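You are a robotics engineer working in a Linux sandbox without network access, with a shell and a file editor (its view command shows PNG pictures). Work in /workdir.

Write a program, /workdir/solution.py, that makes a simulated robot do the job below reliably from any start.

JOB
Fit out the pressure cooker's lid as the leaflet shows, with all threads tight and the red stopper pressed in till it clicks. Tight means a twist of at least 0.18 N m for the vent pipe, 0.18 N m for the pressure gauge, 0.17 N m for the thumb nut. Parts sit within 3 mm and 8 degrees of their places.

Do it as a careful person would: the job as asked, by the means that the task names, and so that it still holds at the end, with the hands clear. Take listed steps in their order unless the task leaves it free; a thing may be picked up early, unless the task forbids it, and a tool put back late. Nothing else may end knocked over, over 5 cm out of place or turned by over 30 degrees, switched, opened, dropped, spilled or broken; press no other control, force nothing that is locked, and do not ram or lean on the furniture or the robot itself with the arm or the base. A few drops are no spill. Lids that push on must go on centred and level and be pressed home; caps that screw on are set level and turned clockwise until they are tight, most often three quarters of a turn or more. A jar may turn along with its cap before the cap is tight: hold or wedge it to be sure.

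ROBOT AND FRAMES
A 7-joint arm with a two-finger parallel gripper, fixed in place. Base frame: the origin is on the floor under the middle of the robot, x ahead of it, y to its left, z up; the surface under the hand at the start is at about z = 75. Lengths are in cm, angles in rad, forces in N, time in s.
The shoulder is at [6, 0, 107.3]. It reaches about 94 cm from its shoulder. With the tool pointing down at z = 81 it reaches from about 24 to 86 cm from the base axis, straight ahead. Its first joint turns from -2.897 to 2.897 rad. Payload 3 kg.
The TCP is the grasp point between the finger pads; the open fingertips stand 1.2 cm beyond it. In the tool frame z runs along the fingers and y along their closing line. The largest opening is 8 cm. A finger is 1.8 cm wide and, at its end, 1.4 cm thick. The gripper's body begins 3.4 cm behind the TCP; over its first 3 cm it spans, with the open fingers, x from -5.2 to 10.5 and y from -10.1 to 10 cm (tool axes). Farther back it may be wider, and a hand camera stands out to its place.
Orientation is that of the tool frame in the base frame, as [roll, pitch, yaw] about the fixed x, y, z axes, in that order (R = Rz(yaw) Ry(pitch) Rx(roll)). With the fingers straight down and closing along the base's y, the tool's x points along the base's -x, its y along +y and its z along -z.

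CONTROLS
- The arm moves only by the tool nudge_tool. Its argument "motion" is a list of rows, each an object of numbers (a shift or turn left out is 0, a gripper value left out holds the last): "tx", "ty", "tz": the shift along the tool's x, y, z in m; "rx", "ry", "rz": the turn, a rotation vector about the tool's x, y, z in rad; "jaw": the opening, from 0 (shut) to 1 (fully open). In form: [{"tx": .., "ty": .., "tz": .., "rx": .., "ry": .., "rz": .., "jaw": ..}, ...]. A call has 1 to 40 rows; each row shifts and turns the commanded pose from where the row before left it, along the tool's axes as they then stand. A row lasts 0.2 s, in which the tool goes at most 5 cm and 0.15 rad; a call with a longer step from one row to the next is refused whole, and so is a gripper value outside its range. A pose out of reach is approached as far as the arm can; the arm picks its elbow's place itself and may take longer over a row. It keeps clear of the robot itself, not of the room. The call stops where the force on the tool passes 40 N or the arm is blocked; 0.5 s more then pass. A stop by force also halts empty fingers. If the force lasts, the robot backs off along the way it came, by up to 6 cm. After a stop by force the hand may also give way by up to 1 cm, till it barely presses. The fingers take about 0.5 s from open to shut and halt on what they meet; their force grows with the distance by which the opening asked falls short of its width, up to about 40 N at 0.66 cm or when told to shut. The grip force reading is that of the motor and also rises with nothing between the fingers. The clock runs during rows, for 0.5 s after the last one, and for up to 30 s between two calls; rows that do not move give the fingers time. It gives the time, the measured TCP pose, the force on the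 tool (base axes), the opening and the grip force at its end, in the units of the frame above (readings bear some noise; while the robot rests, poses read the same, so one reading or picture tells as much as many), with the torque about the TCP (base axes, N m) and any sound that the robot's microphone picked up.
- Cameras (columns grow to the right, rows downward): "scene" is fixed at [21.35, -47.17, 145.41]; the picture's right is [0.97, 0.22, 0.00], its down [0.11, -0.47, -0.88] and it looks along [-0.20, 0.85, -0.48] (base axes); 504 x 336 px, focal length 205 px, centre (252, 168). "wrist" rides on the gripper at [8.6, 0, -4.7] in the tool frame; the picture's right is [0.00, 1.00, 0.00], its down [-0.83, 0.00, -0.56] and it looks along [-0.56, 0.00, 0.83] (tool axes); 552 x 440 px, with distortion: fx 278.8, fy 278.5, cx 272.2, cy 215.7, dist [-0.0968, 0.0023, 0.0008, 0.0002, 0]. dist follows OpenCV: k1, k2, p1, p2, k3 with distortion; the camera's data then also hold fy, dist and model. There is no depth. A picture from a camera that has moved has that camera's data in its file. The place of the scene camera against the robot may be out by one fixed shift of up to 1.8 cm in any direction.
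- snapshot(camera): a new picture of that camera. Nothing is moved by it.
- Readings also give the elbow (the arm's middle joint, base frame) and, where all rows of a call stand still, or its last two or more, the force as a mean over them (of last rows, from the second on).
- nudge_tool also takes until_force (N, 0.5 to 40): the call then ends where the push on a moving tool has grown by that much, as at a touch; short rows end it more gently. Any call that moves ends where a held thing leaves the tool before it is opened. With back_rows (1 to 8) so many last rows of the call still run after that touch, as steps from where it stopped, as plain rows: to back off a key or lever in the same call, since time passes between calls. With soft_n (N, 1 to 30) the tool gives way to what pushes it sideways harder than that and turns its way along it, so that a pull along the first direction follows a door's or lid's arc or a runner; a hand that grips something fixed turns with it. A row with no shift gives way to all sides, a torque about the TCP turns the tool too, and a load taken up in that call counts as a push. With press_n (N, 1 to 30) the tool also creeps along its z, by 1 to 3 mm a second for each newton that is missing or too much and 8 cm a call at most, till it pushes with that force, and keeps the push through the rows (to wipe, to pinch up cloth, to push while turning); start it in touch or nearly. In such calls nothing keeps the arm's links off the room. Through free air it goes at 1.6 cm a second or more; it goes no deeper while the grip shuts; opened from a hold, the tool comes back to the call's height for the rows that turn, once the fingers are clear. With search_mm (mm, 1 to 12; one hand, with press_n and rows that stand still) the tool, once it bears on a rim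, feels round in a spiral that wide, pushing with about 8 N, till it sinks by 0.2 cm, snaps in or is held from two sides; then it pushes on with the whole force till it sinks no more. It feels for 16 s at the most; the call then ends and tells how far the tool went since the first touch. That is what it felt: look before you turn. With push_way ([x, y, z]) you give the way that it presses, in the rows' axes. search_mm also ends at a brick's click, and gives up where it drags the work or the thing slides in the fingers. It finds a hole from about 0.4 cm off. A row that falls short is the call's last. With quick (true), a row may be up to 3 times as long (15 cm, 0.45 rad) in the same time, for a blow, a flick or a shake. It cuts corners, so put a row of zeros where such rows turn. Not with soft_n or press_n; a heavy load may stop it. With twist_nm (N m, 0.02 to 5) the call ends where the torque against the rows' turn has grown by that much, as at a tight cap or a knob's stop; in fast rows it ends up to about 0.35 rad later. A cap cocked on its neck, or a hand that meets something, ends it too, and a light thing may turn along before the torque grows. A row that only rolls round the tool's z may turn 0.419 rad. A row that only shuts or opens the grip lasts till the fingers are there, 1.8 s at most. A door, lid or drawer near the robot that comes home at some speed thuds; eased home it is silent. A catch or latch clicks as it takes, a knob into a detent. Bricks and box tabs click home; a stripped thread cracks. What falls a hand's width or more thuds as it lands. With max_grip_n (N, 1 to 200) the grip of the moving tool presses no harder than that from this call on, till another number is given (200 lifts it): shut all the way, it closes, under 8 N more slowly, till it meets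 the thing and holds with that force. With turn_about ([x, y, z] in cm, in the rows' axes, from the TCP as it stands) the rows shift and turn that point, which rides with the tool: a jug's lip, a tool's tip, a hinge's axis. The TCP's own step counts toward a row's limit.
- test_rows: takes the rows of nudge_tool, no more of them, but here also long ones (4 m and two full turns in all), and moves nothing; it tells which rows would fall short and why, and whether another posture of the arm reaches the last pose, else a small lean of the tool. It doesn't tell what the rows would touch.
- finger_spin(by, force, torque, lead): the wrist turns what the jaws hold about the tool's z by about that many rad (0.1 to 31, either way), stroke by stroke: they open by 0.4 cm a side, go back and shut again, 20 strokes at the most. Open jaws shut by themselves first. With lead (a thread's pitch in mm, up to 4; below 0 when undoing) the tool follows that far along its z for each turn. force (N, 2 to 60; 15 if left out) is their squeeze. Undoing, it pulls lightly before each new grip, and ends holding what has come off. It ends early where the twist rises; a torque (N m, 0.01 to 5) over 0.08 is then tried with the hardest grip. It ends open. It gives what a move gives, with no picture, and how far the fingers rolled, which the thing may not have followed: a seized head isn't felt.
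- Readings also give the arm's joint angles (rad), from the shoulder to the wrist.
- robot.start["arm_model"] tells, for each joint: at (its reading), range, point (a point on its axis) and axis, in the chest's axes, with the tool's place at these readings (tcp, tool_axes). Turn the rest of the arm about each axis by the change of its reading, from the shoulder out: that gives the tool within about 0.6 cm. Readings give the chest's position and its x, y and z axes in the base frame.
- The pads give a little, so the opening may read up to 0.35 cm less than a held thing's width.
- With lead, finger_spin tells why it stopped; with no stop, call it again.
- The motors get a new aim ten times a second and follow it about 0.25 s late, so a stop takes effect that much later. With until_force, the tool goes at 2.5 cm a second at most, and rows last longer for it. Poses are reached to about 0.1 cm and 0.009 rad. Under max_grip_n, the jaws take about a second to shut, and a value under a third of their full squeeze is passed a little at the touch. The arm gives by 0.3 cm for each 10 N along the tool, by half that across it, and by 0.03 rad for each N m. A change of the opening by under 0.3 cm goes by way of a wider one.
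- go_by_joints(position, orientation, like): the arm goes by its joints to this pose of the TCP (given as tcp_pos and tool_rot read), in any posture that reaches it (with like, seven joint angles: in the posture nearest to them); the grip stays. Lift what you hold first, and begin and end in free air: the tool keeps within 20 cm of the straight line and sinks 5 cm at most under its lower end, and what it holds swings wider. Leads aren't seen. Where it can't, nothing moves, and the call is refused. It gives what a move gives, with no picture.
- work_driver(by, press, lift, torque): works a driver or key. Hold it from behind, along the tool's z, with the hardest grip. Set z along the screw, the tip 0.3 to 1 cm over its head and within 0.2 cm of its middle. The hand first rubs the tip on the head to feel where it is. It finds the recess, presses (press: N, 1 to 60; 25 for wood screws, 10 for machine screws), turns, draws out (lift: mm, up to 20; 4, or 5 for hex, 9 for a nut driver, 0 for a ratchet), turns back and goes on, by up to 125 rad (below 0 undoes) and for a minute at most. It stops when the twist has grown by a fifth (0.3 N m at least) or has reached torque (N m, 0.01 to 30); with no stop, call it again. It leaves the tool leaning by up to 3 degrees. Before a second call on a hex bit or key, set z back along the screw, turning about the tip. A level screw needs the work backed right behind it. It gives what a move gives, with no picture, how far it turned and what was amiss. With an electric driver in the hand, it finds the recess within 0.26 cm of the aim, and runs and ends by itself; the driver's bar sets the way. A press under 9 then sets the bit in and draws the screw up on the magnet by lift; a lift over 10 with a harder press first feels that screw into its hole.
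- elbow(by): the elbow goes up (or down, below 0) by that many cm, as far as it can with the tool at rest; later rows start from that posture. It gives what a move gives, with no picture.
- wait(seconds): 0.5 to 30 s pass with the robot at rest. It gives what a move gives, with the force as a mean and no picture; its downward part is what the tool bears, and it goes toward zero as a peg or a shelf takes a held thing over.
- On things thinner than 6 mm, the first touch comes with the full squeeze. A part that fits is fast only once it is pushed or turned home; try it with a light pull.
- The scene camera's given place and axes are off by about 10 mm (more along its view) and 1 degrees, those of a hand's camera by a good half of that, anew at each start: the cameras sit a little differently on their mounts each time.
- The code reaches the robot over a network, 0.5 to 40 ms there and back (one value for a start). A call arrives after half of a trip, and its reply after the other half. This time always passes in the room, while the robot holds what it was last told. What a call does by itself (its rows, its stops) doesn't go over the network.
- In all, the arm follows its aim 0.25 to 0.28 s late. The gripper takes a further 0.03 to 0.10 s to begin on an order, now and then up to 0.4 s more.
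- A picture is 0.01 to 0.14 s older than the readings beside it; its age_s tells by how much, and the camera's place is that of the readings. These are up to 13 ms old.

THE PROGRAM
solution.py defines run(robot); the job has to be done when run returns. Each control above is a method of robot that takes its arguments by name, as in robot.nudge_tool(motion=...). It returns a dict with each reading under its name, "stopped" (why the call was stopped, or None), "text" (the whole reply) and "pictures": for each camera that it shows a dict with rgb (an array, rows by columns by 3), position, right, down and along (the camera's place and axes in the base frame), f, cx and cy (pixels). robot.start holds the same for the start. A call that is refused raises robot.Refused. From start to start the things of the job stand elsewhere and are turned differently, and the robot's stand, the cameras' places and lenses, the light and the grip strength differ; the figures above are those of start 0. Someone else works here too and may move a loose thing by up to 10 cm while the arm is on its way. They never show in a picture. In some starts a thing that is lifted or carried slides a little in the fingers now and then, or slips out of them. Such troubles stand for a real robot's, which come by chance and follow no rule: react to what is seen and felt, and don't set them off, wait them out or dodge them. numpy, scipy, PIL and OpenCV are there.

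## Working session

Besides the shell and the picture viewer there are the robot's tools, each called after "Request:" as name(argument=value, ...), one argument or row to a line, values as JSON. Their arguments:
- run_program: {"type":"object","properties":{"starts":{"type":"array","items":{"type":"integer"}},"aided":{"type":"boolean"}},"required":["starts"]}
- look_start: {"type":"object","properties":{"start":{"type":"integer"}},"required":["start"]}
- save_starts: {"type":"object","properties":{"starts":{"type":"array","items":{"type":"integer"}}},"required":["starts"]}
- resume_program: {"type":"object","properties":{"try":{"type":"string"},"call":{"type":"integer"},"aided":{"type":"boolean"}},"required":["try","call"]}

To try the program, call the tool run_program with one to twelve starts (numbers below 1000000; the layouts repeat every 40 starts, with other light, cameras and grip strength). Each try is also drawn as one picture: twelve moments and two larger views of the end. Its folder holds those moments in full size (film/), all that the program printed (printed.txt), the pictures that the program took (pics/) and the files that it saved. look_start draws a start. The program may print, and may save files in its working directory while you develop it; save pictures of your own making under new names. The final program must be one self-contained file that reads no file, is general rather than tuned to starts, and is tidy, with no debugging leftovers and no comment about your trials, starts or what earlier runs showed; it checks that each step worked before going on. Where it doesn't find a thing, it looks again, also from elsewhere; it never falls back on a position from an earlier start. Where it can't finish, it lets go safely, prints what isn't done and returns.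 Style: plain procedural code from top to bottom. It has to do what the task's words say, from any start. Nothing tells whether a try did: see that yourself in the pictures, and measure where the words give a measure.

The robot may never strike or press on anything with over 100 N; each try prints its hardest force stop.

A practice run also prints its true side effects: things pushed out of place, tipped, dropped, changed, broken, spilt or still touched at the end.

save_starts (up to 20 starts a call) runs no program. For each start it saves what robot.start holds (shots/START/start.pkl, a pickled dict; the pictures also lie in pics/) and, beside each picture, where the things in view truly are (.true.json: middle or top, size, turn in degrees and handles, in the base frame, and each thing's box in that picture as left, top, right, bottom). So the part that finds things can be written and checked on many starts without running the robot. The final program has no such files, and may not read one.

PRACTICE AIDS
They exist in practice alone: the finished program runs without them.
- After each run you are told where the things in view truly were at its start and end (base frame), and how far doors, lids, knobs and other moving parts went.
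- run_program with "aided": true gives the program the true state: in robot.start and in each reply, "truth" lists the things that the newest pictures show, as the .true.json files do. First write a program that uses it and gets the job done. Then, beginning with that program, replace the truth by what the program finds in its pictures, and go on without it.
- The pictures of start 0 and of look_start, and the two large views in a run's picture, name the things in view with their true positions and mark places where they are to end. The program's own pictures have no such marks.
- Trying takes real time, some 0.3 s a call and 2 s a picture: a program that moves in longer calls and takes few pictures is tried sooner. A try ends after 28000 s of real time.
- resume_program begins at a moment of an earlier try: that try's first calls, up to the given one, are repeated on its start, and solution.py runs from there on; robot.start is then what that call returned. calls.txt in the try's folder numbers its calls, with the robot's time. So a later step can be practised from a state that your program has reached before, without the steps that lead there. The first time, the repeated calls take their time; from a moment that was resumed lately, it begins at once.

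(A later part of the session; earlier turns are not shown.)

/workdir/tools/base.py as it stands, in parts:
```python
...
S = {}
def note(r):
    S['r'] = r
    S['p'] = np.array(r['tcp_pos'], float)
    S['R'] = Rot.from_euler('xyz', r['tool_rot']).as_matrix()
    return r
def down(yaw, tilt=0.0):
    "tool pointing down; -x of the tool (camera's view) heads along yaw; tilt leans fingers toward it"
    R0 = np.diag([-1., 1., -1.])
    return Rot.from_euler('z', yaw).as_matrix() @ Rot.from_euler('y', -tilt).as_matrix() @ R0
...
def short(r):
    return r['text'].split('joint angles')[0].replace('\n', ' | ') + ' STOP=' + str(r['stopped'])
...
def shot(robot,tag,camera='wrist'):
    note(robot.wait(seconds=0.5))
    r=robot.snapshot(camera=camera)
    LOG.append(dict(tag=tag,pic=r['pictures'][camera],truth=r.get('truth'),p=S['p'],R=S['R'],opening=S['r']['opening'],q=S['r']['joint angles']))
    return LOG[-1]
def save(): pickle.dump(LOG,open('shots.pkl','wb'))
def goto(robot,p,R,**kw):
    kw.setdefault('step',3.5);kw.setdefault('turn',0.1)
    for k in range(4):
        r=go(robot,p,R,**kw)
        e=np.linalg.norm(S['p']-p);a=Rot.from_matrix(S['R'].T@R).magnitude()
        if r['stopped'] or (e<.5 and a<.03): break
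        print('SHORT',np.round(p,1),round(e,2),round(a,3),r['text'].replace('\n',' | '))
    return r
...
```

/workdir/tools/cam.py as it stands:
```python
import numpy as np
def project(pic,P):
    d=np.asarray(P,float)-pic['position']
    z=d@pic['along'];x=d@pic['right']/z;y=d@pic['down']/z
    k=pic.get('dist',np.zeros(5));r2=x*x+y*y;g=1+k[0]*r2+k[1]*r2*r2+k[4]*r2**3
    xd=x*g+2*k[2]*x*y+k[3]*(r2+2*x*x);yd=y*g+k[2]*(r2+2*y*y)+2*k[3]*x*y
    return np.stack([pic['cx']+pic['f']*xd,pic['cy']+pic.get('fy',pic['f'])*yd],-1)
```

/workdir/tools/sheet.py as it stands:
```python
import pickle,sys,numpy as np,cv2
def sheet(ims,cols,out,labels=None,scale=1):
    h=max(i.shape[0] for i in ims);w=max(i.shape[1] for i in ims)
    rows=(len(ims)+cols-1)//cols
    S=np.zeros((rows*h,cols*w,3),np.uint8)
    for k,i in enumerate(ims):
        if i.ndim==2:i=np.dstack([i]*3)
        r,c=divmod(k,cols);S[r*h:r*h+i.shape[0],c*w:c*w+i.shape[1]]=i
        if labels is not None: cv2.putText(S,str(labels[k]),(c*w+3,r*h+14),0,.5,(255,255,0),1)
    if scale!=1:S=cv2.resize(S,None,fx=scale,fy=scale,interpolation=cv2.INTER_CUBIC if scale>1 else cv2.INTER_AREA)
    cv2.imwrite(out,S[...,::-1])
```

View /workdir/v/a.png

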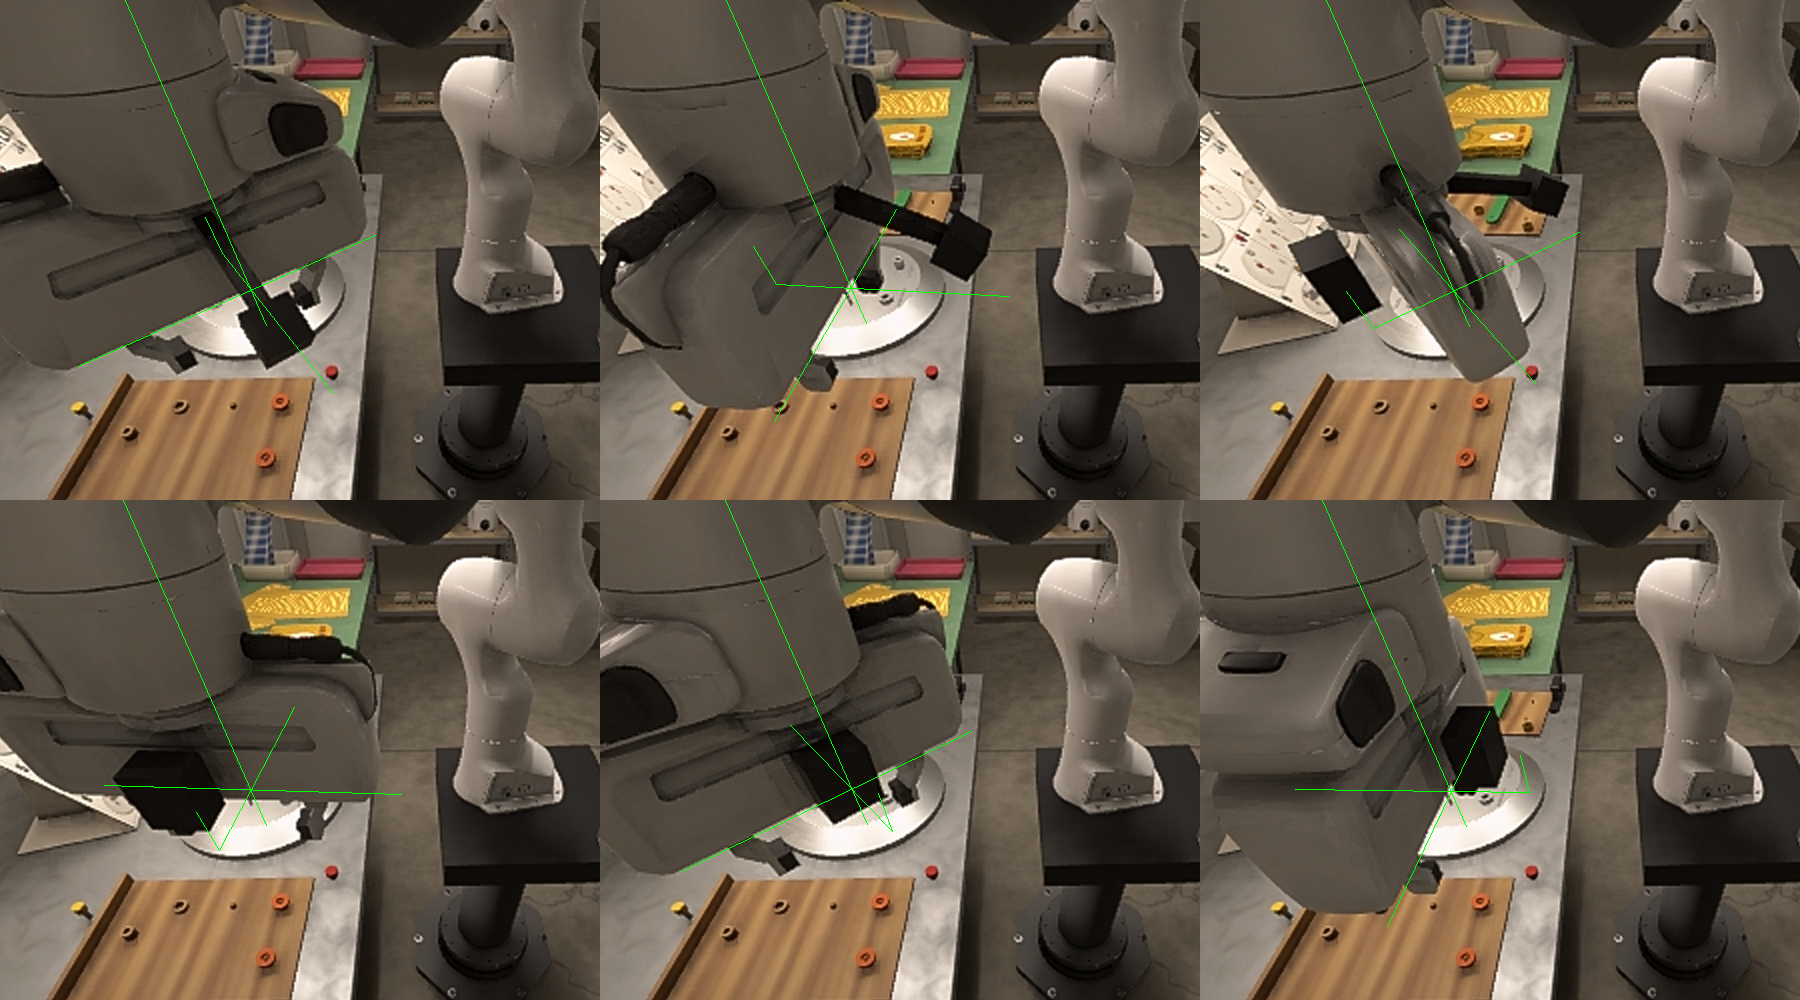

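```bash
cd /workdir; cat tools/base.py > solution.py; cat >> solution.py <<'E'
import time
def run(robot):
    note(robot.start)
    sc=robot.start['pictures']['scene']
    c=sc['position']+sc['along']*30+sc['down']*7
    goto(robot,[30,45,105],down(0))
    z=sc['down']
    for a,j in ((0,1),(np.pi/2,1),(np.pi/2,.3),(np.pi,0.3)):
        y=sc['along']*-1
        R=np.column_stack([np.cross(y,z),y,z])
        R=Rot.from_matrix(R).as_matrix()@Rot.from_euler('z',-a).as_matrix()
        goto(robot,c,R,jaw=j)
        shot(robot,'hand','scene')
    for j in (0,.15,.3,.5,.75,1):
        note(robot.nudge_tool(motion=[dict(jaw=j)]))
        shot(robot,'fingers')
        print(j,short(S['r']))
    save()
E
```

```text
(no output)
```

Request:
run_program(
  starts=[10],
)

```text
start 10: the program ran to its end; ended at 30 s after 31 calls; force stops 0; side effects: none; picture: runs/008_start10/film.png
truly, at the start (base frame, cm): cooker lid middle [51.8, 3.8, 78.4], turned -94.0 degrees; fibre washer middle [42.0, 39.0, 77.0], turned -90.0 degrees; fibre washer middle [42.0, 30.0, 77.0], turned -90.0 degrees; valve weight middle [35.1, 49.3, 76.5], turned -167.0 degrees; lock pin middle [71.5, 30.8, 76.6], turned -177.0 degrees; heat shield middle [50.0, -27.5, 77.2], turned -94.0 degrees; lid handle middle [36.1, -34.4, 77.5], turned -94.0 degrees; vent pipe middle [55.8, 51.5, 76.9], turned 74.0 degrees; pressure gauge middle [46.2, 50.2, 76.7], turned -25.0 degrees; safety stopper middle [35.0, 24.3, 76.1], turned -126.0 degrees; thumb nut middle [41.6, -18.6, 76.5], turned -29.0 degrees; thumb nut middle [55.0, -26.5, 76.5], turned -85.0 degrees; valve board middle [53.0, 34.5, 76.5], turned -90.0 degrees
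truly, at the end (base frame, cm): cooker lid middle [51.8, 3.8, 78.4], turned -94.0 degrees; fibre washer middle [42.0, 39.0, 77.0], turned -90.0 degrees; fibre washer middle [42.0, 30.0, 77.0], turned -90.0 degrees; valve weight middle [35.1, 49.3, 76.5], turned -167.0 degrees; lock pin middle [71.5, 30.8, 76.6], turned -177.0 degrees; heat shield middle [50.0, -27.5, 77.2], turned -94.0 degrees; vent pipe middle [55.8, 51.5, 76.9], turned 74.0 degrees; pressure gauge middle [46.2, 50.2, 76.7], turned -25.0 degrees; safety stopper middle [35.0, 24.3, 76.1], turned -126.0 degrees; valve board middle [53.0, 34.5, 76.5], turned -90.0 degrees
0 clock: 19.3 | tcp_pos: [21.65, 47.96, 101.55] | tool_rot: [-2.306, -0.001, -0.024] | contact_force: [0.4, -0.1, 0.3] | mean force: [-0.04, -0.06, 0.49] | moment: [-0.02, -0.01, 0.0] | opening: 0.01 | grasp_force: 27.9 |  STOP=None
0.15 clock: 21.9 | tcp_pos: [21.65, 47.96, 101.55] | tool_rot: [-2.306, -0.001, -0.026] | contact_force: [0.4, 0.4, 0.2] | mean force: [0.17, 0.43, 0.24] | moment: [0.02, 0.02, 0.03] | opening: 1.19 | grasp_force: 0.0 |  STOP=None
0.3 clock: 23.9 | tcp_pos: [21.65, 47.96, 101.55] | tool_rot: [-2.306, -0.001, -0.024] | contact_force: [-0.3, -0.3, -0.1] | mean force: [-0.03, -0.21, 0.09] | moment: [-0.02, -0.03, -0.03] | opening: 2.41 | grasp_force: 0.1 |  STOP=None
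0.5 clock: 25.9 | tcp_pos: [21.65, 47.96, 101.55] | tool_rot: [-2.306, -0.001, -0.024] | contact_force: [0.5, 0.3, -0.9] | mean force: [0.01, -0.06, 0.12] | moment: [0.02, 0.01, 0.03] | opening: 4.01 | grasp_force: 0.0 |  STOP=None
0.75 clock: 27.9 | tcp_pos: [21.65, 47.96, 101.55] | tool_rot: [-2.306, -0.001, -0.024] | contact_force: [0.9, 0.0, 0.0] | mean force: [-0.26, 0.03, -0.09] | moment: [-0.02, 0.01, 0.03] | opening: 5.99 | grasp_force: 0.0 |  STOP=None
1 clock: 29.9 | tcp_pos: [21.65, 47.96, 101.55] | tool_rot: [-2.306, -0.001, -0.024] | contact_force: [0.1, 0.2, 0.4] | mean force: [-0.01, -0.21, 0.09] | moment: [-0.01, 0.02, -0.01] | opening: 8.01 | grasp_force: 0.2 |  STOP=None
```

```bash
cd /workdir; python3 -c "
import sys,glob;sys.path.insert(0,'tools')
from sheet import *
from cam import *
O=pickle.load(open('runs/008_start10/shots.pkl','rb'))
I=[]
for k in (0,1):
    o=O[k]
    # resample on the tool's xz / yz plane, 25 px per cm
    a,z=np.meshgrid(np.arange(-14,14,1/25),np.arange(-24,3,1/25))
    P=np.stack([a,0*a,z],-1) if k==0 else np.stack([0*a,a,z],-1)
    u=project(o['pic'],o['p']+P@o['R'].T).astype(np.float32)
    im=cv2.remap(o['pic']['rgb'],u[...,0],u[...,1],cv2.INTER_CUBIC)
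    im=(255*(im/255.)**.7).astype(np.uint8)
    for x in range(-14,14,2):
        for zz in range(-24,3,2): cv2.circle(im,((x+14)*25,(zz+24)*25),2 if x and zz else 4,(0,255,0),-1)
    I.append(im)
sheet(I,2,'v/a.png')
sheet([(255*(o['pic']['rgb'][260:,130:420]/255.)**.6).astype(np.uint8) for o in O[4:]],3,'v/b.png',None,2)
"
```

```text
(no output)
```

View /workdir/v/a.png

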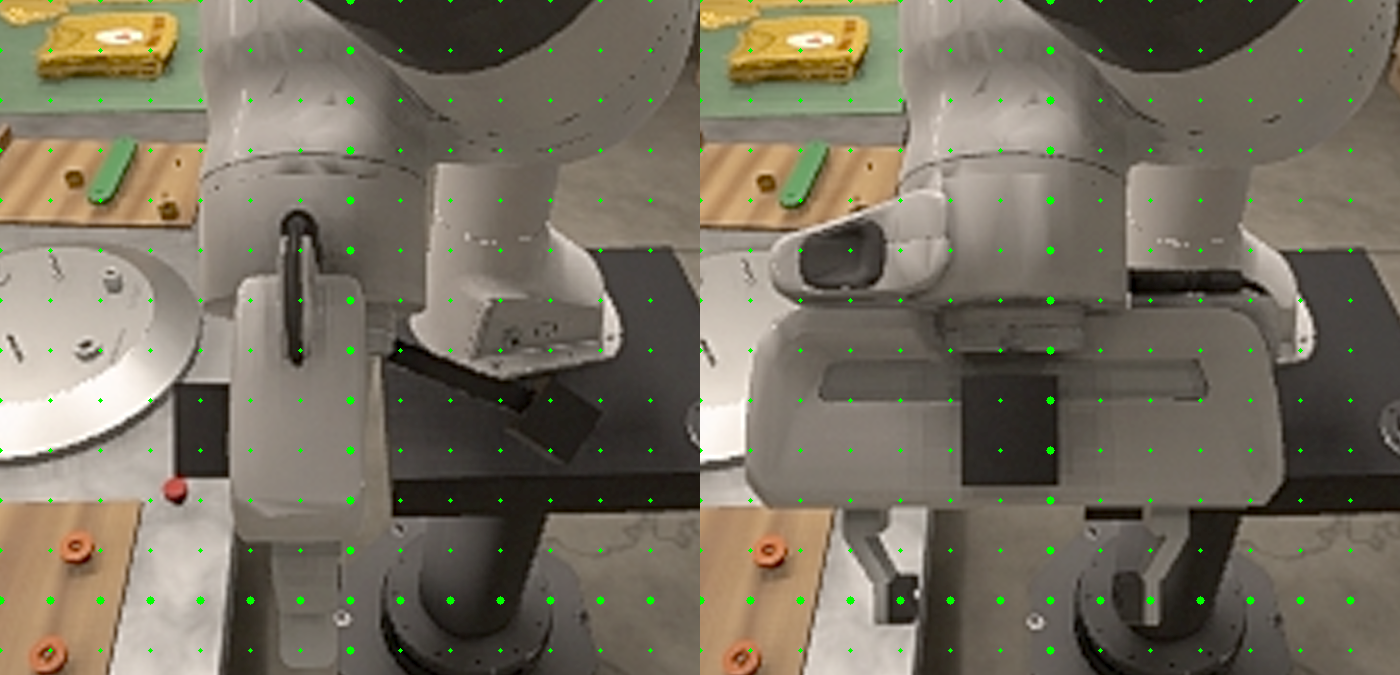

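View /workdir/v/b.png

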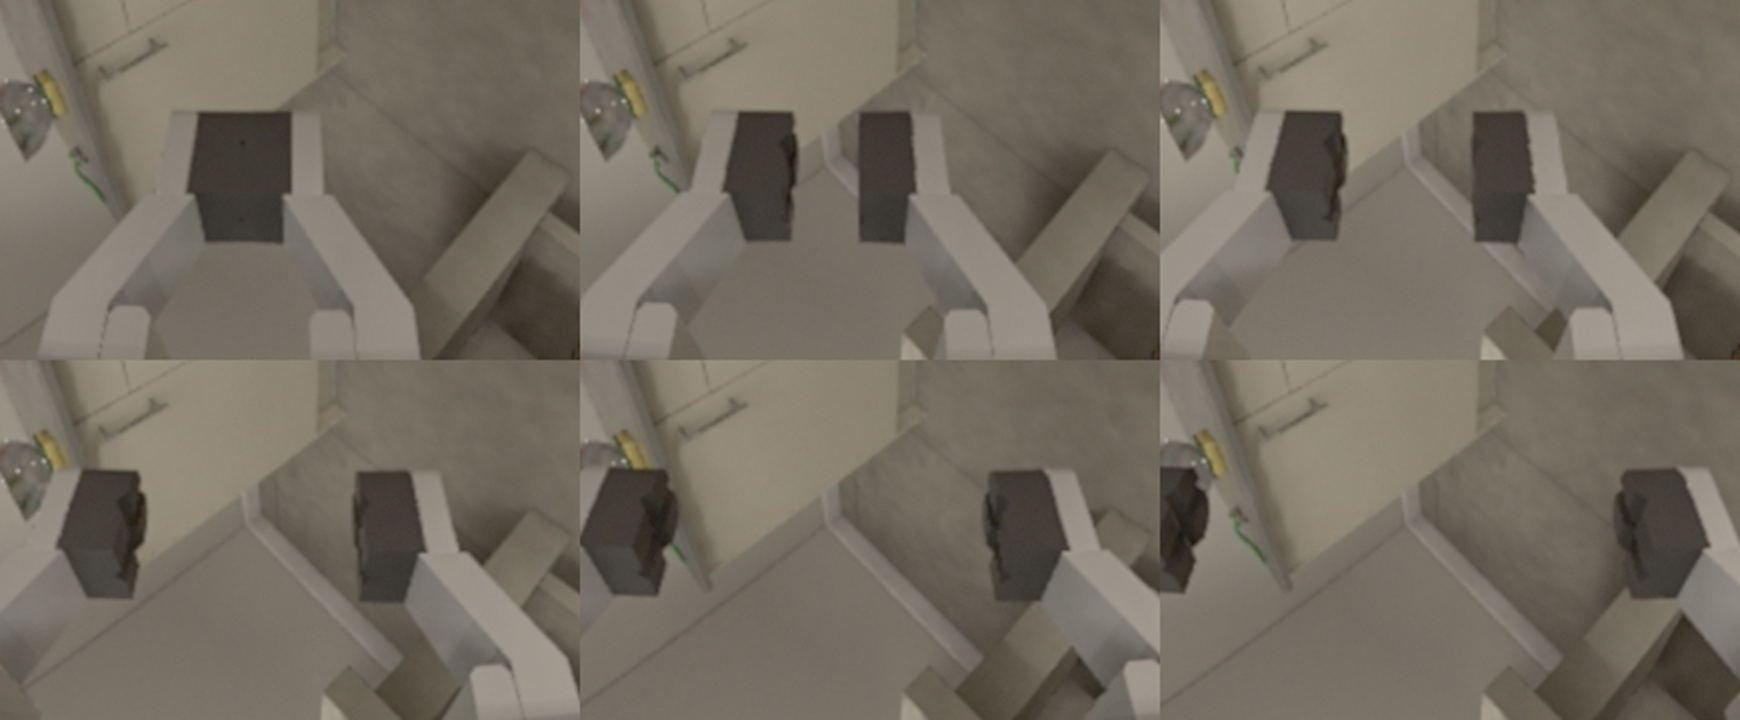

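```bash
cd /workdir; python3 -c "
import sys,glob;sys.path.insert(0,'tools')
from sheet import *
from cam import *
O=pickle.load(open('runs/007_start10/shots.pkl','rb'))
I=[]
a=np.radians(-94);R=np.array([[np.cos(a),-np.sin(a),0],[np.sin(a),np.cos(a),0],[0,0,1]])
for k in (6,7,11):
    o=O[k]
    x,y=np.meshgrid(np.arange(-18,18,1/18),np.arange(18,-18,-1/18))
    P=np.stack([x,y,0*x+79],-1)@R.T+[51.8,3.8,0]
    u=project(o['pic'],P).astype(np.float32)
    im=cv2.remap(o['pic']['rgb'],u[...,0],u[...,1],cv2.INTER_CUBIC)
    for x in range(-18,18,2):
        for zz in range(-18,18,2): cv2.circle(im,((x+18)*18,(zz+18)*18),1 if x and zz else 3,(0,200,0),-1)
    I.append(im)
sheet(I,3,'v/a.png')
"
```

```text
(no output)
```

View /workdir/v/a.png

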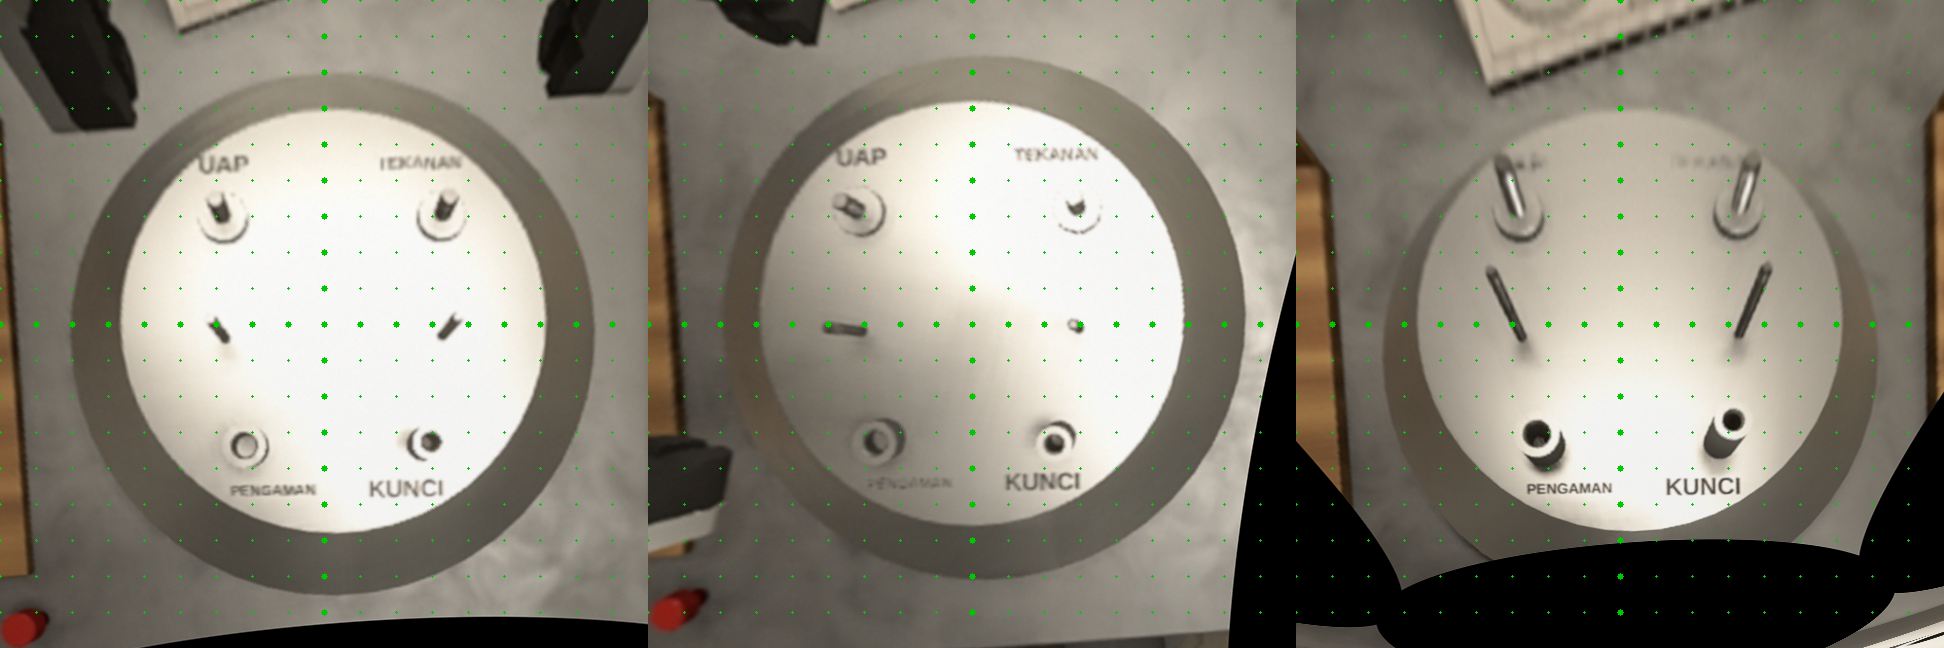

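```bash
cd /workdir; mkdir -p src; cat > src/s20_shapes.py <<'E'


# ---------------------------------------------------------------- poses and shapes

def pose_of(axes, place):
    pose = np.eye(4)
    pose[:3, :3], pose[:3, 3] = axes, place
    return pose


def turn(vector):
    return cv2.Rodrigues(np.asarray(vector, float))[0]


def turn_between(a, b):
    """The smallest turn that takes the unit vector a to b."""
    axis = np.cross(a, b)
    if np.linalg.norm(axis) < 1e-9:
        return np.eye(3) if a @ b > 0 else turn(np.pi * unit(np.cross(a, [0.6, 0.8, 0.01])))
    return turn(unit(axis) * np.arctan2(np.linalg.norm(axis), a @ b))


def unit(vector):
    return vector / (np.linalg.norm(vector, axis=-1, keepdims=True) + 1e-12)


def wrap(angle):
    return (angle + np.pi) % (2 * np.pi) - np.pi


def upright(place, yaw=0.0):
    return pose_of(turn([0, 0, yaw]), place)


def yaw_of(pose):
    return np.arctan2(pose[1, 0], pose[0, 0])


def tilt_of(pose):
    return np.arccos(np.clip(pose[2, 2], -1, 1))


def outof(pose, points):
    return np.asarray(points, float) @ pose[:3, :3].T + pose[:3, 3]


def into(pose, points):
    return (np.asarray(points, float) - pose[:3, 3]) @ pose[:3, :3]


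def body(profile, at=(0, 0), half=(0, 0), solid=True, gap=0.17):
    """A profile of (radius, height) points swept round a rectangle of the given half sides."""
    profile, at, half = np.array(profile, float), np.array(at, float), np.array(half, float)
    steps = np.diff(profile, axis=0)
    normals = unit(np.column_stack([steps[:, 1], -steps[:, 0]]))
    rims = []
    for i in range(1, len(profile) - 1):
        radius, height = profile[i]
        count = 4 * int(np.clip(round(radius * np.pi / 2 / gap), 3, 50))
        angles = (np.arange(count) + 0.5) * 2 * np.pi / count
        out = np.column_stack([np.cos(angles), np.sin(angles)])
        base = np.sign(out) * half
        for k in np.flatnonzero(half):
            count = int(half[k] / gap) + 1
            along = np.outer(np.linspace(-1, 1, count + 2)[1:-1], half * np.eye(2)[k])
            for side in (np.eye(2)[1 - k], -np.eye(2)[1 - k]):
                out = np.vstack([out, np.tile(side, (count, 1))])
                base = np.vstack([base, along + side * half])
        before, after = normals[i - 1], normals[i]
        convex = before[0] * after[1] - before[1] * after[0] > 0
        fixed = [height, *before, *after, convex, before @ after < 0.8 and
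                 min(np.linalg.norm(steps[i - 1:i + 1], axis=1)) > 0.25]
        rims.append(np.column_stack([at + base + radius * out, out, np.tile(fixed, (len(out), 1))]))
    walls = [(*(profile[i] + steps[i] * t), *normals[i], *steps[i]) for i in range(len(steps))
             if steps[i, 1] > 0.25
             for t in np.linspace(0, 1, int(steps[i, 1] / gap) + 3)[1:-1]]
    rising = np.flatnonzero(steps[:, 1] > 0)
    outer = np.vstack([profile[[i, i + 1]] for i in rising]) if solid else None
    return {"at": at, "half": half, "rims": np.vstack(rims), "outer": outer,
            "walls": np.array(walls).reshape(-1, 6)}


def hole(radius, height, at=(0, 0)):
    return body([(radius + 1, height), (radius, height), (radius, height - 1)], at, solid=False, gap=0.12)


def inside(shape, points, grow=0.0):
    """Which of the points (in the shape's own frame) lie within it."""
    hit = np.zeros(points.shape[:-1], bool)
    for part in shape:
        if part["outer"] is None:
            continue
        radii, heights = part["outer"].T
        near = (points[..., 2] > heights[0] - grow) & (points[..., 2] < heights[-1] + grow)
        some = points[near]
        off = np.maximum(np.abs(some[:, :2] - part["at"]) - part["half"], 0)
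        hit[near] |= np.hypot(*off.T) < np.interp(some[:, 2], heights, radii) + grow
    return hit


def edges_of(shape, eye):
    """All edge points of a shape with their directions, and which of them show from the eye."""
    points, ways, shown = [], [], []
    for part in shape:
        rims, walls = part["rims"], part["walls"]
        point, out = rims[:, [0, 1, 4]], rims[:, 2:4]
        sight = eye - point
        level = np.sum(sight[:, :2] * out, axis=1)
        first = rims[:, 5] * level + rims[:, 6] * sight[:, 2] > 0
        second = rims[:, 7] * level + rims[:, 8] * sight[:, 2] > 0
        points.append(point)
        ways.append(np.column_stack([-out[:, 1], out[:, 0], np.zeros(len(out))]))
        shown.append((first != second) & (rims[:, 9] > 0) | first & second & (rims[:, 10] > 0))
        radius, height, across, up, widen, rise = walls.T
        for side in (1, -1):
            corner = np.tile(part["at"], (len(walls), 1))
            for _ in range(2):
                sight = eye[:2] - corner
                cosine = (radius - up * (eye[2] - height) / across) / (np.hypot(*sight.T) + 1e-9)
                angle = np.arctan2(sight[:, 1], sight[:, 0]) + side * np.arccos(np.clip(cosine, -1, 1))
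                out = np.column_stack([np.cos(angle), np.sin(angle)])
                corner = part["at"] + np.sign(out) * part["half"]
            points.append(np.column_stack([corner + radius[:, None] * out, height]))
            ways.append(unit(np.column_stack([widen[:, None] * out, rise])))
            shown.append(np.abs(cosine) < 0.97)
    points, ways, shown = np.vstack(points), np.vstack(ways), np.concatenate(shown)
    rays = points[shown, None] + unit(eye - points[shown])[:, None] * RAY_STEPS[:, None]
    shown[shown] = ~inside(shape, rays, -0.015).any(axis=1)
    return points, ways, shown
E
cat > src/s30_see.py <<'E'


# ---------------------------------------------------------------- pictures

def view_of(picture, opening):
    """A wrist picture with the camera's nominal pose and the tool's pose that goes with it."""
    left, _, right = np.linalg.svd(np.column_stack([picture[k] for k in ("right", "down", "along")]))
    nominal = pose_of(left @ right, picture["position"])
    return {"image": cv2.GaussianBlur(picture["rgb"].astype(np.float32), (0, 0), 0.6),
            "nominal": nominal, "tool": nominal @ np.linalg.inv(CAMERA_ON_TOOL), "opening": opening,
            "focal": np.array([picture["f"], picture.get("fy", picture["f"])]),
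            "centre": np.array([picture["cx"], picture["cy"]]),
            "lens": np.array(picture.get("dist", np.zeros(5)), float)}


def camera_of(view):
    return view["nominal"] @ state["mount"]


def to_pixels(view, local):
    """Pixels of points in the camera's frame; points out of sight land far outside the picture."""
    depth = np.maximum(local[..., 2], 1e-3)
    x, y = local[..., 0] / depth, local[..., 1] / depth
    r2 = np.minimum(x * x + y * y, 3.0)
    k1, k2, p1, p2, k3 = view["lens"]
    gain = 1 + r2 * (k1 + r2 * (k2 + r2 * k3))
    bent = np.stack([x * gain + 2 * p1 * x * y + p2 * (r2 + 2 * x * x),
                     y * gain + 2 * p2 * x * y + p1 * (r2 + 2 * y * y)], axis=-1)
    return np.clip(bent * view["focal"] + view["centre"], -5000, 5000)


def project(view, points):
    return to_pixels(view, into(camera_of(view), points))


def rays_of(view, pixels):
    matrix = np.array([[view["focal"][0], 0, view["centre"][0]], [0, view["focal"][1], view["centre"][1]], [0, 0, 1]])
    flat = cv2.undistortPoints(np.asarray(pixels, float).reshape(-1, 1, 2), matrix, view["lens"])[:, 0]
    return unit(np.column_stack([flat, np.ones(len(flat))])) @ camera_of(view)[:3, :3].T


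def sample(image, pixels):
    """The picture's values at an array of pixels of any shape."""
    flat = pixels.reshape(-1, 2).astype(np.float32)
    padded = np.zeros((len(flat) // 1024 + 1, 1024, 2), np.float32)
    padded.reshape(-1, 2)[:len(flat)] = flat
    values = cv2.remap(image, padded, None, cv2.INTER_LINEAR, borderMode=cv2.BORDER_REPLICATE)
    return values.reshape(-1, *image.shape[2:])[:len(flat)].reshape(pixels.shape[:-1] + image.shape[2:])


def finger_boxes(opening):
    boxes = []
    for near, far, low, high in FINGER_BOXES:
        for side in (1, -1):
            y = sorted([side * (opening / 2 + near), side * (opening / 2 + far)])
            boxes.append([[-FINGER_HALF, y[0], low], [FINGER_HALF, y[1], high]])
    return np.array(boxes)


def in_sight(view, points):
    """Which points lie in the picture with no finger, hand or held thing before them."""
    height, width = view["image"].shape[:2]
    pixels = project(view, points)
    clear = np.all((pixels > 3) & (pixels < [width - 4, height - 4]), axis=1)
    eye = into(view["tool"], camera_of(view)[:3, 3])
    ways = into(view["tool"], points) - eye + 1e-9
    boxes = np.concatenate([finger_boxes(view["opening"]), [PALM_BOX], view.get("held", np.zeros((0, 2, 3)))])
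    boxes = boxes + np.array([[-1], [1]]) * state["doubt"]
    crossings = (boxes[None] - eye) / ways[:, None, None]
    enter, leave = crossings.min(axis=2).max(axis=2), crossings.max(axis=2).min(axis=2)
    return clear & ~np.any((enter < leave) & (enter < 1) & (leave > 0), axis=1)


def outline(shape, pose, view, blockers=()):
    """The edge points that a view should show: places, pixels and normals in the picture."""
    eye = camera_of(view)[:3, 3]
    points, ways, shown = edges_of(shape, into(pose, eye))
    points, ways = outof(pose, points[shown]), ways[shown] @ pose[:3, :3].T
    keep = in_sight(view, points)
    for other, other_pose in blockers:
        rays = points[:, None] + unit(eye - points)[:, None] * RAY_STEPS[:, None]
        keep &= ~inside(other, into(other_pose, rays), 0.05).any(axis=1)
    points, ways = points[keep], ways[keep]
    pixels = project(view, points)
    along = unit(project(view, points + 0.02 * ways) - pixels)
    return points, pixels, np.column_stack([along[:, 1], -along[:, 0]])


def find_edges(view, pixels, normals, reach):
    """For each point the offset (pixels) of the likeliest edge along its normal, and that edge's weight."""
    offsets = np.arange(-reach - 1.5, reach + 1.6, 0.5)
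    along = np.column_stack([-normals[:, 1], normals[:, 0]])
    grid = (pixels[:, None, None] + offsets[:, None, None] * normals[:, None, None]
            + np.array([-1.0, 0, 1])[:, None] * along[:, None, None])
    values = sample(view["image"], grid)
    across = np.linalg.norm((values[:, 3:] - values[:, :-3]).mean(axis=2), axis=-1) / 1.5
    lengthwise = np.linalg.norm(values[:, 1:-2, 2] + values[:, 2:-1, 2] - values[:, 1:-2, 0] - values[:, 2:-1, 0], axis=-1) / 4
    places = offsets[1:-2] + 0.25
    left, middle, right = across[:, :-2], across[:, 1:-1], across[:, 2:]
    weight = middle ** 2 / (middle ** 2 + 2 * lengthwise[:, 1:-1] ** 2 + EDGE_FLOOR ** 2)
    merit = (middle >= left) * (middle > right) * weight * np.sqrt(middle) * np.exp(-(places[1:-1] / reach) ** 2)
    best = np.arange(len(pixels)), merit.argmax(axis=1)
    shift = 0.25 * (left[best] - right[best]) / np.minimum(left[best] - 2 * middle[best] + right[best], -1e-6)
    return places[1:-1][best[1]] + np.clip(shift, -0.25, 0.25), weight[best] * (merit[best] > 0)


def shifted(pose, step):
    return pose_of(turn(step[3:]) @ pose[:3, :3], pose[:3, 3] + step[:3])


def edge_equations(shape, pose, view, reach, blockers):
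    """Edge offsets, their weights, and their slopes against the thing's pose and the camera's mount."""
    points, pixels, normals = outline(shape, pose, view, blockers)
    if len(points) < 4:
        return np.zeros(0), np.zeros(0), np.zeros((0, 12))
    offset, weight = find_edges(view, pixels, normals, reach)
    camera = camera_of(view)
    local = into(camera, points)
    slope = np.column_stack([np.sum((to_pixels(view, local + 1e-3 * axis) - pixels) * normals, axis=1) * 1e3
                             for axis in np.eye(3)])
    world = slope @ camera[:3, :3].T
    return offset, weight, np.hstack([world, np.cross(points - pose[:3, 3], world), -slope, -np.cross(local, slope)])


def fit(shape, pose, views, spread, reaches=(5, 4, 3, 2, 2), blockers=(), mount=False, axes=np.eye(3)):
    """Move a shape till its edges lie on those of the views; gives the pose and the share of edges met.

    spread holds how far it may shift along and turn about the given axes. With mount, the camera's
    seat on the hand is fitted too."""
    count = 12 if mount else 6
    frame = np.kron(np.eye(2), axes)
    prior = np.zeros((12, 12))
    prior[:6, :6] = frame @ np.diag(np.square(spread) ** -1.0) @ frame.T
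    prior[6:, 6:] = np.diag(np.square(MOUNT_SPREAD) ** -1.0)
    prior, moved, support = prior[:count, :count], np.zeros(count), 0.0
    for reach in reaches:
        found = [edge_equations(shape, pose, view, reach, blockers) for view in views]
        offset, weight, slopes = (np.concatenate(column) for column in zip(*found))
        if len(offset) < 8:
            return pose, 0.0
        slopes, step = slopes[:, :count], np.zeros(count)
        for scale in (0.6, 0.4, 0.25, 0.25):
            trust = weight / (1 + ((offset - slopes @ step) / (scale * reach)) ** 2) ** 2
            step = np.linalg.solve(slopes.T @ (slopes * trust[:, None]) + prior,
                                   slopes.T @ (trust * offset) - prior @ moved)
        support = np.mean(weight * np.exp(-((offset - slopes @ step) / 1.2) ** 2))
        pose, moved = shifted(pose, step[:6]), moved + step
        if mount:
            state["mount"] = state["mount"] @ pose_of(turn(step[9:]), step[6:9])
    return pose, support
E
cat > src/s10_const.py <<'E'
import cv2
import numpy as np
from scipy import ndimage
from scipy.spatial.transform import Rotation

UP = np.array([0.0, 0.0, 1.0])
CAMERA_ON_TOOL = np.array([[0, -0.8266, -0.5628, 8.57], [1, 0, 0, 0], [0, -0.5628, 0.8266, -4.72], [0, 0, 0, 1]])
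MOUNT_SPREAD = [0.5, 0.5, 0.8, 0.015, 0.015, 0.015]
FINGER_HALF = 0.95
FINGER_BOXES = [(0, 1.4, -0.85, 1.0), (0.7, 2.1, -1.7, -0.85), (1.3, 2.8, -3.5, -1.7)]
PALM_BOX = [[-2.1, -10.2, -9.5], [2.1, 10.2, -3.4]]
RAY_STEPS = np.concatenate([[0.06, 0.14], np.arange(0.25, 2, 0.22), np.arange(2, 7, 0.45)])
EDGE_FLOOR = 3.0
state = {"mount": np.eye(4), "doubt": 0.7}
E
cat > tools/dev.py <<'E'
import sys,glob,pickle,time
sys.path.insert(0,'/workdir/tools')
from sheet import sheet
for f in sorted(glob.glob('/workdir/src/s*.py')): exec(compile(open(f).read(),f,'exec'))
np.set_printoptions(precision=3,suppress=True,linewidth=160)
def draw(view,items,scale=3,crop=None,gamma=.8):
    im=cv2.resize((255*(view['image']/255)**gamma).astype(np.uint8),None,fx=scale,fy=scale,interpolation=cv2.INTER_CUBIC)
    allp=[]
    for shape,pose in items:
        P,px,n=outline(shape,pose,view);allp.append(px)
        for u in px: cv2.circle(im,tuple(np.round((u+.5)*scale-.5).astype(int).tolist()),0 if scale<3 else 1,(0,255,0) if len(allp)==1 else (255,0,255),-1)
    if crop:
        c=np.vstack(allp) if len(allp) and len(np.vstack(allp)) else project(view,items[0][1][:3,3][None])
        c=((c.min(0)+c.max(0))/2*scale).astype(int)
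        im=cv2.getRectSubPix(im,(crop,crop),(float(c[0]),float(c[1])))
    return im
def mountvec(): return np.r_[state['mount'][:3,3],np.degrees(cv2.Rodrigues(state['mount'][:3,:3])[0].ravel())]
def load(run): 
    O=pickle.load(open(glob.glob(f'/workdir/runs/{run}*/shots.pkl')[0],'rb'))
    for o in O: o['v']=view_of(o['pic'],o.get('opening',8))
    return O
E
cat > tools/geo.py <<'E'
from dev import *
def geofit(make,par,items,sig=.3,reaches=(5,4,3,2,2,2),fixed=()):
    """items: list of dict(pose, views, spread, m (mount), freem)"""
    keys=[k for k in par if k not in fixed]
    for reach in reaches:
        shape=make(par);alt=[]
        for k in keys:
            q=dict(par);q[k]+=1e-4;alt.append(make(q))
        n=len(keys)+12*len(items);A=[];B=[];W=[]
        for j,it in enumerate(items):
            state['mount']=it['m']
            for v in it['views']:
                off,w,J=edge_equations(shape,it['pose'],v,reach,())
                if not len(off):continue
                eye=into(it['pose'],camera_of(v)[:3,3])
                P,_,sh=edges_of(shape,eye);keep=in_sight(v,outof(it['pose'],P[sh]))
                G=np.zeros((len(off),n))
                for i,a in enumerate(alt):
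                    Q=edges_of(a,eye)[0]
                    if len(Q)==len(P): G[:,i]=np.sum(((Q-P)[sh][keep]@it['pose'][:3,:3].T)*J[:,:3],1)*1e4
                G[:,len(keys)+12*j:len(keys)+12*j+12]=J
                A.append(G);B.append(off);W.append(w)
        A,B,W=map(np.concatenate,(A,B,W))
        pr=np.r_[[sig]*len(keys),np.concatenate([np.r_[it['spread'],np.array(MOUNT_SPREAD) if it.get('freem') else [1e-6]*6] for it in items])]**-2.
        st=np.zeros(n)
        for sc in (.6,.4,.25,.25):
            t=W/(1+((B-A@st)/(sc*reach))**2)**2
            H=A.T@(A*t[:,None])+np.diag(pr);st=np.linalg.solve(H,A.T@(t*B))
        for i,k in enumerate(keys): par[k]+=st[i]
        for j,it in enumerate(items):
            s=st[len(keys)+12*j:][:12];it['pose']=shifted(it['pose'],s[:6]);it['m']=it['m']@pose_of(turn(s[9:]),s[6:9])
    r=B-A@st
    sd=np.sqrt(np.diag(np.linalg.inv(H)))
    print('support',np.mean(W*np.exp(-(r/1.2)**2)).round(3),'mad',np.median(np.abs(r[W>.5])).round(3))
    print(' '.join('%s=%.3f(%.3f)'%(k,par[k],sd[i]) for i,k in enumerate(keys)))
    for it in items:
        state['mount']=it['m'];print(it['pose'][:3,3],np.degrees([yaw_of(it['pose']),tilt_of(it['pose'])]),mountvec())
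E
cat > tools/g1.py <<'E'
from geo import *
def make(p):
    h=0
    S=[body([(0,-p['H']),(p['R'],-p['H']),(p['R'],-p['H']+p['rim']),(p['r'],0),(0,0)],gap=.5)]
    for s in(-1,1):
        S.append(body([(2.5,0),(p['br'],0),(p['br'],p['bh']),(p['tr'],p['bh']),(p['tr'],p['th']),(0,p['th'])],(s*p['bx'],p['by'])))
        S.append(body([(1,0),(p['sr'],0),(p['sr'],p['sh']),(0,p['sh'])],(s*p['sx'],p['sy'])))
    S.append(body([(2.5,0),(p['ar'],0),(p['ar'],p['ah']),(p['ai'],p['ah']),(p['ai'],0),(0,0)][:5],(p['ax'],p['ay'])))
    S.append(body([(2.5,0),(p['kr'],0),(p['kr'],p['kh']),(p['ki'],p['kh']),(p['ki'],0),(0,0)][:5],(p['kx'],p['ky'])))
    return S
par=dict(H=3.8,R=16.4,rim=1.2,r=12.,br=1.3,bh=.3,tr=.5,th=1.9,bx=6.2,by=6.,sr=.3,sh=3.1,sx=6.2,sy=-.5,ar=1.2,ah=1.,ai=.65,ax=-5,ay=-6.6,kr=1.,kh=1.6,ki=.5,kx=5,ky=-6.6)
if __name__=='__main__':
  items=[]
  for run,pl,yaw in(('007',(51.8,3.8,78.8),-94),('006',(62,-4.9,78.8),-88)):
    V=[o['v'] for o in load(run) if o['tag']=='lid']
    state['mount']=np.eye(4)
    pose,s=fit(make(par)[:1],upright(pl,np.radians(yaw)),V,[1,1,1,1e-4,1e-4,1e-4],(16,14,12,10,8,8,6,4),mount=True)
    print(pose[:3,3],s,mountvec())
    items.append(dict(pose=pose,views=V,spread=[1,1,1,1e-5,1e-5,.05],m=state['mount'],freem=True))
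  geofit(make,par,items,reaches=(8,8,6,6,5,4,3,3,2,2,2),fixed=('H',))
  state['mount']=items[0]['m']
  sheet([draw(v,[(make(par),items[0]['pose'])],2)[60:800] for v in items[0]['views'][4:6]],2,'/workdir/v/a.png')
  pickle.dump([it['m'] for it in items],open('/workdir/v/mounts.pkl','wb'))
E
cd tools; time python3 g1.py
```

```text
[51.858  3.856 79.181] 0.7860930957583511 [ 0.723 -0.485 -0.684 -0.539 -0.31   0.134]
[62.114 -4.889 79.063] 0.631868632158719 [ 0.185 -0.252 -0.527  0.194 -0.301  0.426]
support 0.606 mad 0.348
R=16.240(0.029) rim=1.673(0.017) r=12.158(0.057) br=1.297(0.006) bh=0.409(0.012) tr=0.481(0.004) th=1.903(0.016) bx=6.151(0.015) by=5.741(0.014) sr=-0.000(0.003) sh=3.298(0.300) sx=5.982(0.015) sy=-0.727(0.006) ar=0.950(0.008) ah=0.883(0.025) ai=0.844(0.013) ax=-4.857(0.015) ay=-6.893(0.018) kr=0.754(0.008) kh=1.792(0.026) ki=0.668(0.015) kx=4.837(0.015) ky=-6.983(0.019)
[51.86   3.854 78.819] [-93.447   0.001] [ 0.784 -0.355 -0.526 -0.392 -0.412  0.068]
[62.121 -4.886 78.768] [-87.938   0.   ] [ 0.334 -0.085 -0.417  0.348 -0.546  0.397]
real	0m25.865s
user	0m26.617s
sys	0m0.379s
```

View /workdir/v/a.png

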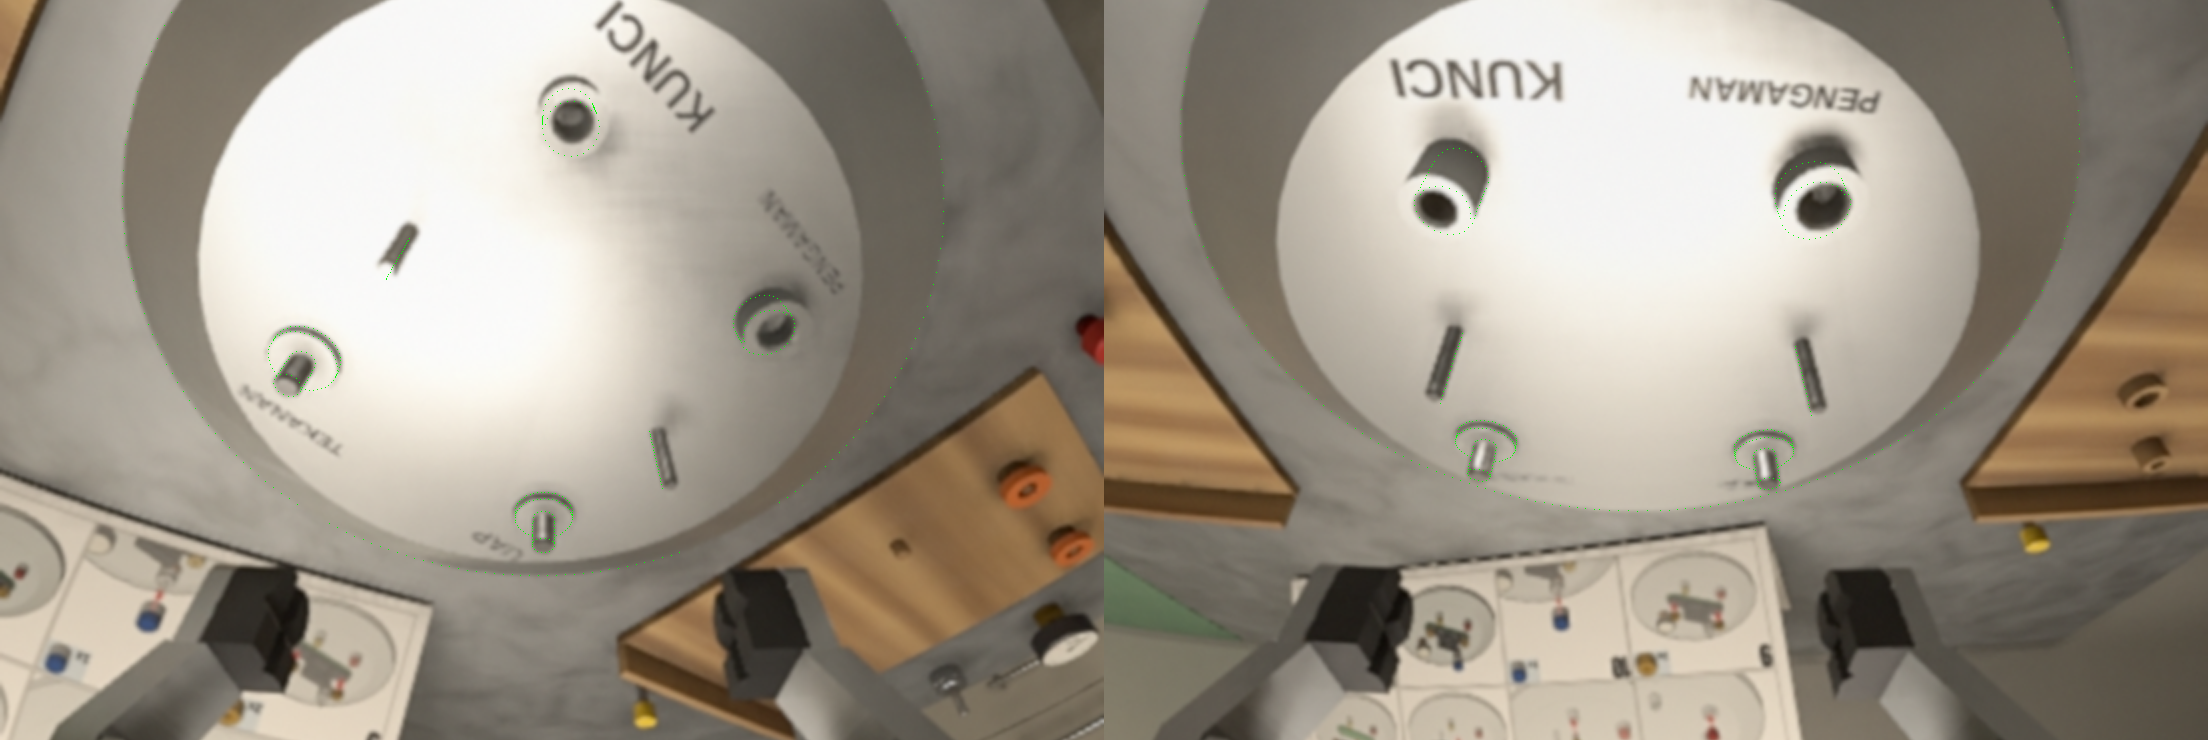

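```bash
cd /workdir; sed -i 's/before @ after < 0.8 and/before @ after < 0.95 and/' src/s20_shapes.py; cd tools; python3 - <<'E'
s=open('g1.py').read()
s=s.replace("sy=-.5","sy=-.75").replace("ay=-6.6","ay=-6.9").replace("ky=-6.6","ky=-6.9").replace("by=6.,","by=5.8,").replace("ki=.5","ki=.5").replace("rim=1.2","rim=1.6")
s=s.replace("geofit(make,par,items,reaches=(8,8,6,6,5,4,3,3,2,2,2),fixed=('H',))","geofit(make,par,items,reaches=(6,5,4,3,3),fixed=('H','sr','tr','ar','ai','kr','ki','br'));geofit(make,par,items,reaches=(3,2,2,2,1.5,1.5),fixed=())")
s=s.replace("2)[60:800] for v in items[0]['views'][4:6]],2","3)[120:1100,300:1300] for v in items[0]['views'][4:6]],2")
open('g1.py','w').write(s)
E
export OMP_NUM_THREADS=1 OPENBLAS_NUM_THREADS=1; time python3 g1.py
```

```text
[51.85   3.863 78.83 ] 0.5156000403832948 [ 0.781  0.078 -0.575  0.492 -0.405  0.112]
[62.085 -4.877 78.727] 0.512008581128745 [ 0.204  0.258 -0.394  1.173 -0.353  0.446]
support 0.658 mad 0.349
R=16.359(0.015) rim=1.654(0.011) r=12.189(0.012) bh=0.338(0.009) th=1.873(0.011) bx=6.207(0.007) by=5.796(0.007) sh=2.975(0.014) sx=6.202(0.008) sy=-1.014(0.004) ah=1.082(0.010) ax=-5.000(0.007) ay=-7.224(0.009) kh=1.392(0.015) kx=5.006(0.009) ky=-7.223(0.010)
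[51.86   3.855 78.783] [-93.454   0.001] [ 0.783 -0.462 -0.671 -0.538 -0.386  0.038]
[62.096 -4.89  78.753] [-88.066   0.001] [ 0.227 -0.136 -0.587  0.298 -0.362  0.393]
support 0.685 mad 0.288
H=3.795(0.212) R=16.272(0.022) rim=1.647(0.212) r=12.113(0.019) br=1.297(0.005) bh=0.351(0.011) tr=0.483(0.004) th=1.864(0.015) bx=6.171(0.011) by=5.752(0.011) sr=0.281(0.003) sh=2.967(0.017) sx=6.162(0.011) sy=-1.012(0.005) ar=1.188(0.004) ah=1.096(0.010) ai=0.721(0.006) ax=-4.978(0.010) ay=-7.181(0.013) kr=0.931(0.005) kh=1.467(0.021) ki=0.581(0.014) kx=4.970(0.011) ky=-7.189(0.013)
[51.864  3.854 78.839] [-93.42    0.001] [ 0.778 -0.395 -0.58  -0.461 -0.384  0.037]
[62.103 -4.896 78.796] [-88.112   0.001] [ 0.248 -0.084 -0.481  0.342 -0.408  0.422]
real	0m28.679s
user	0m28.280s
sys	0m0.356s
```

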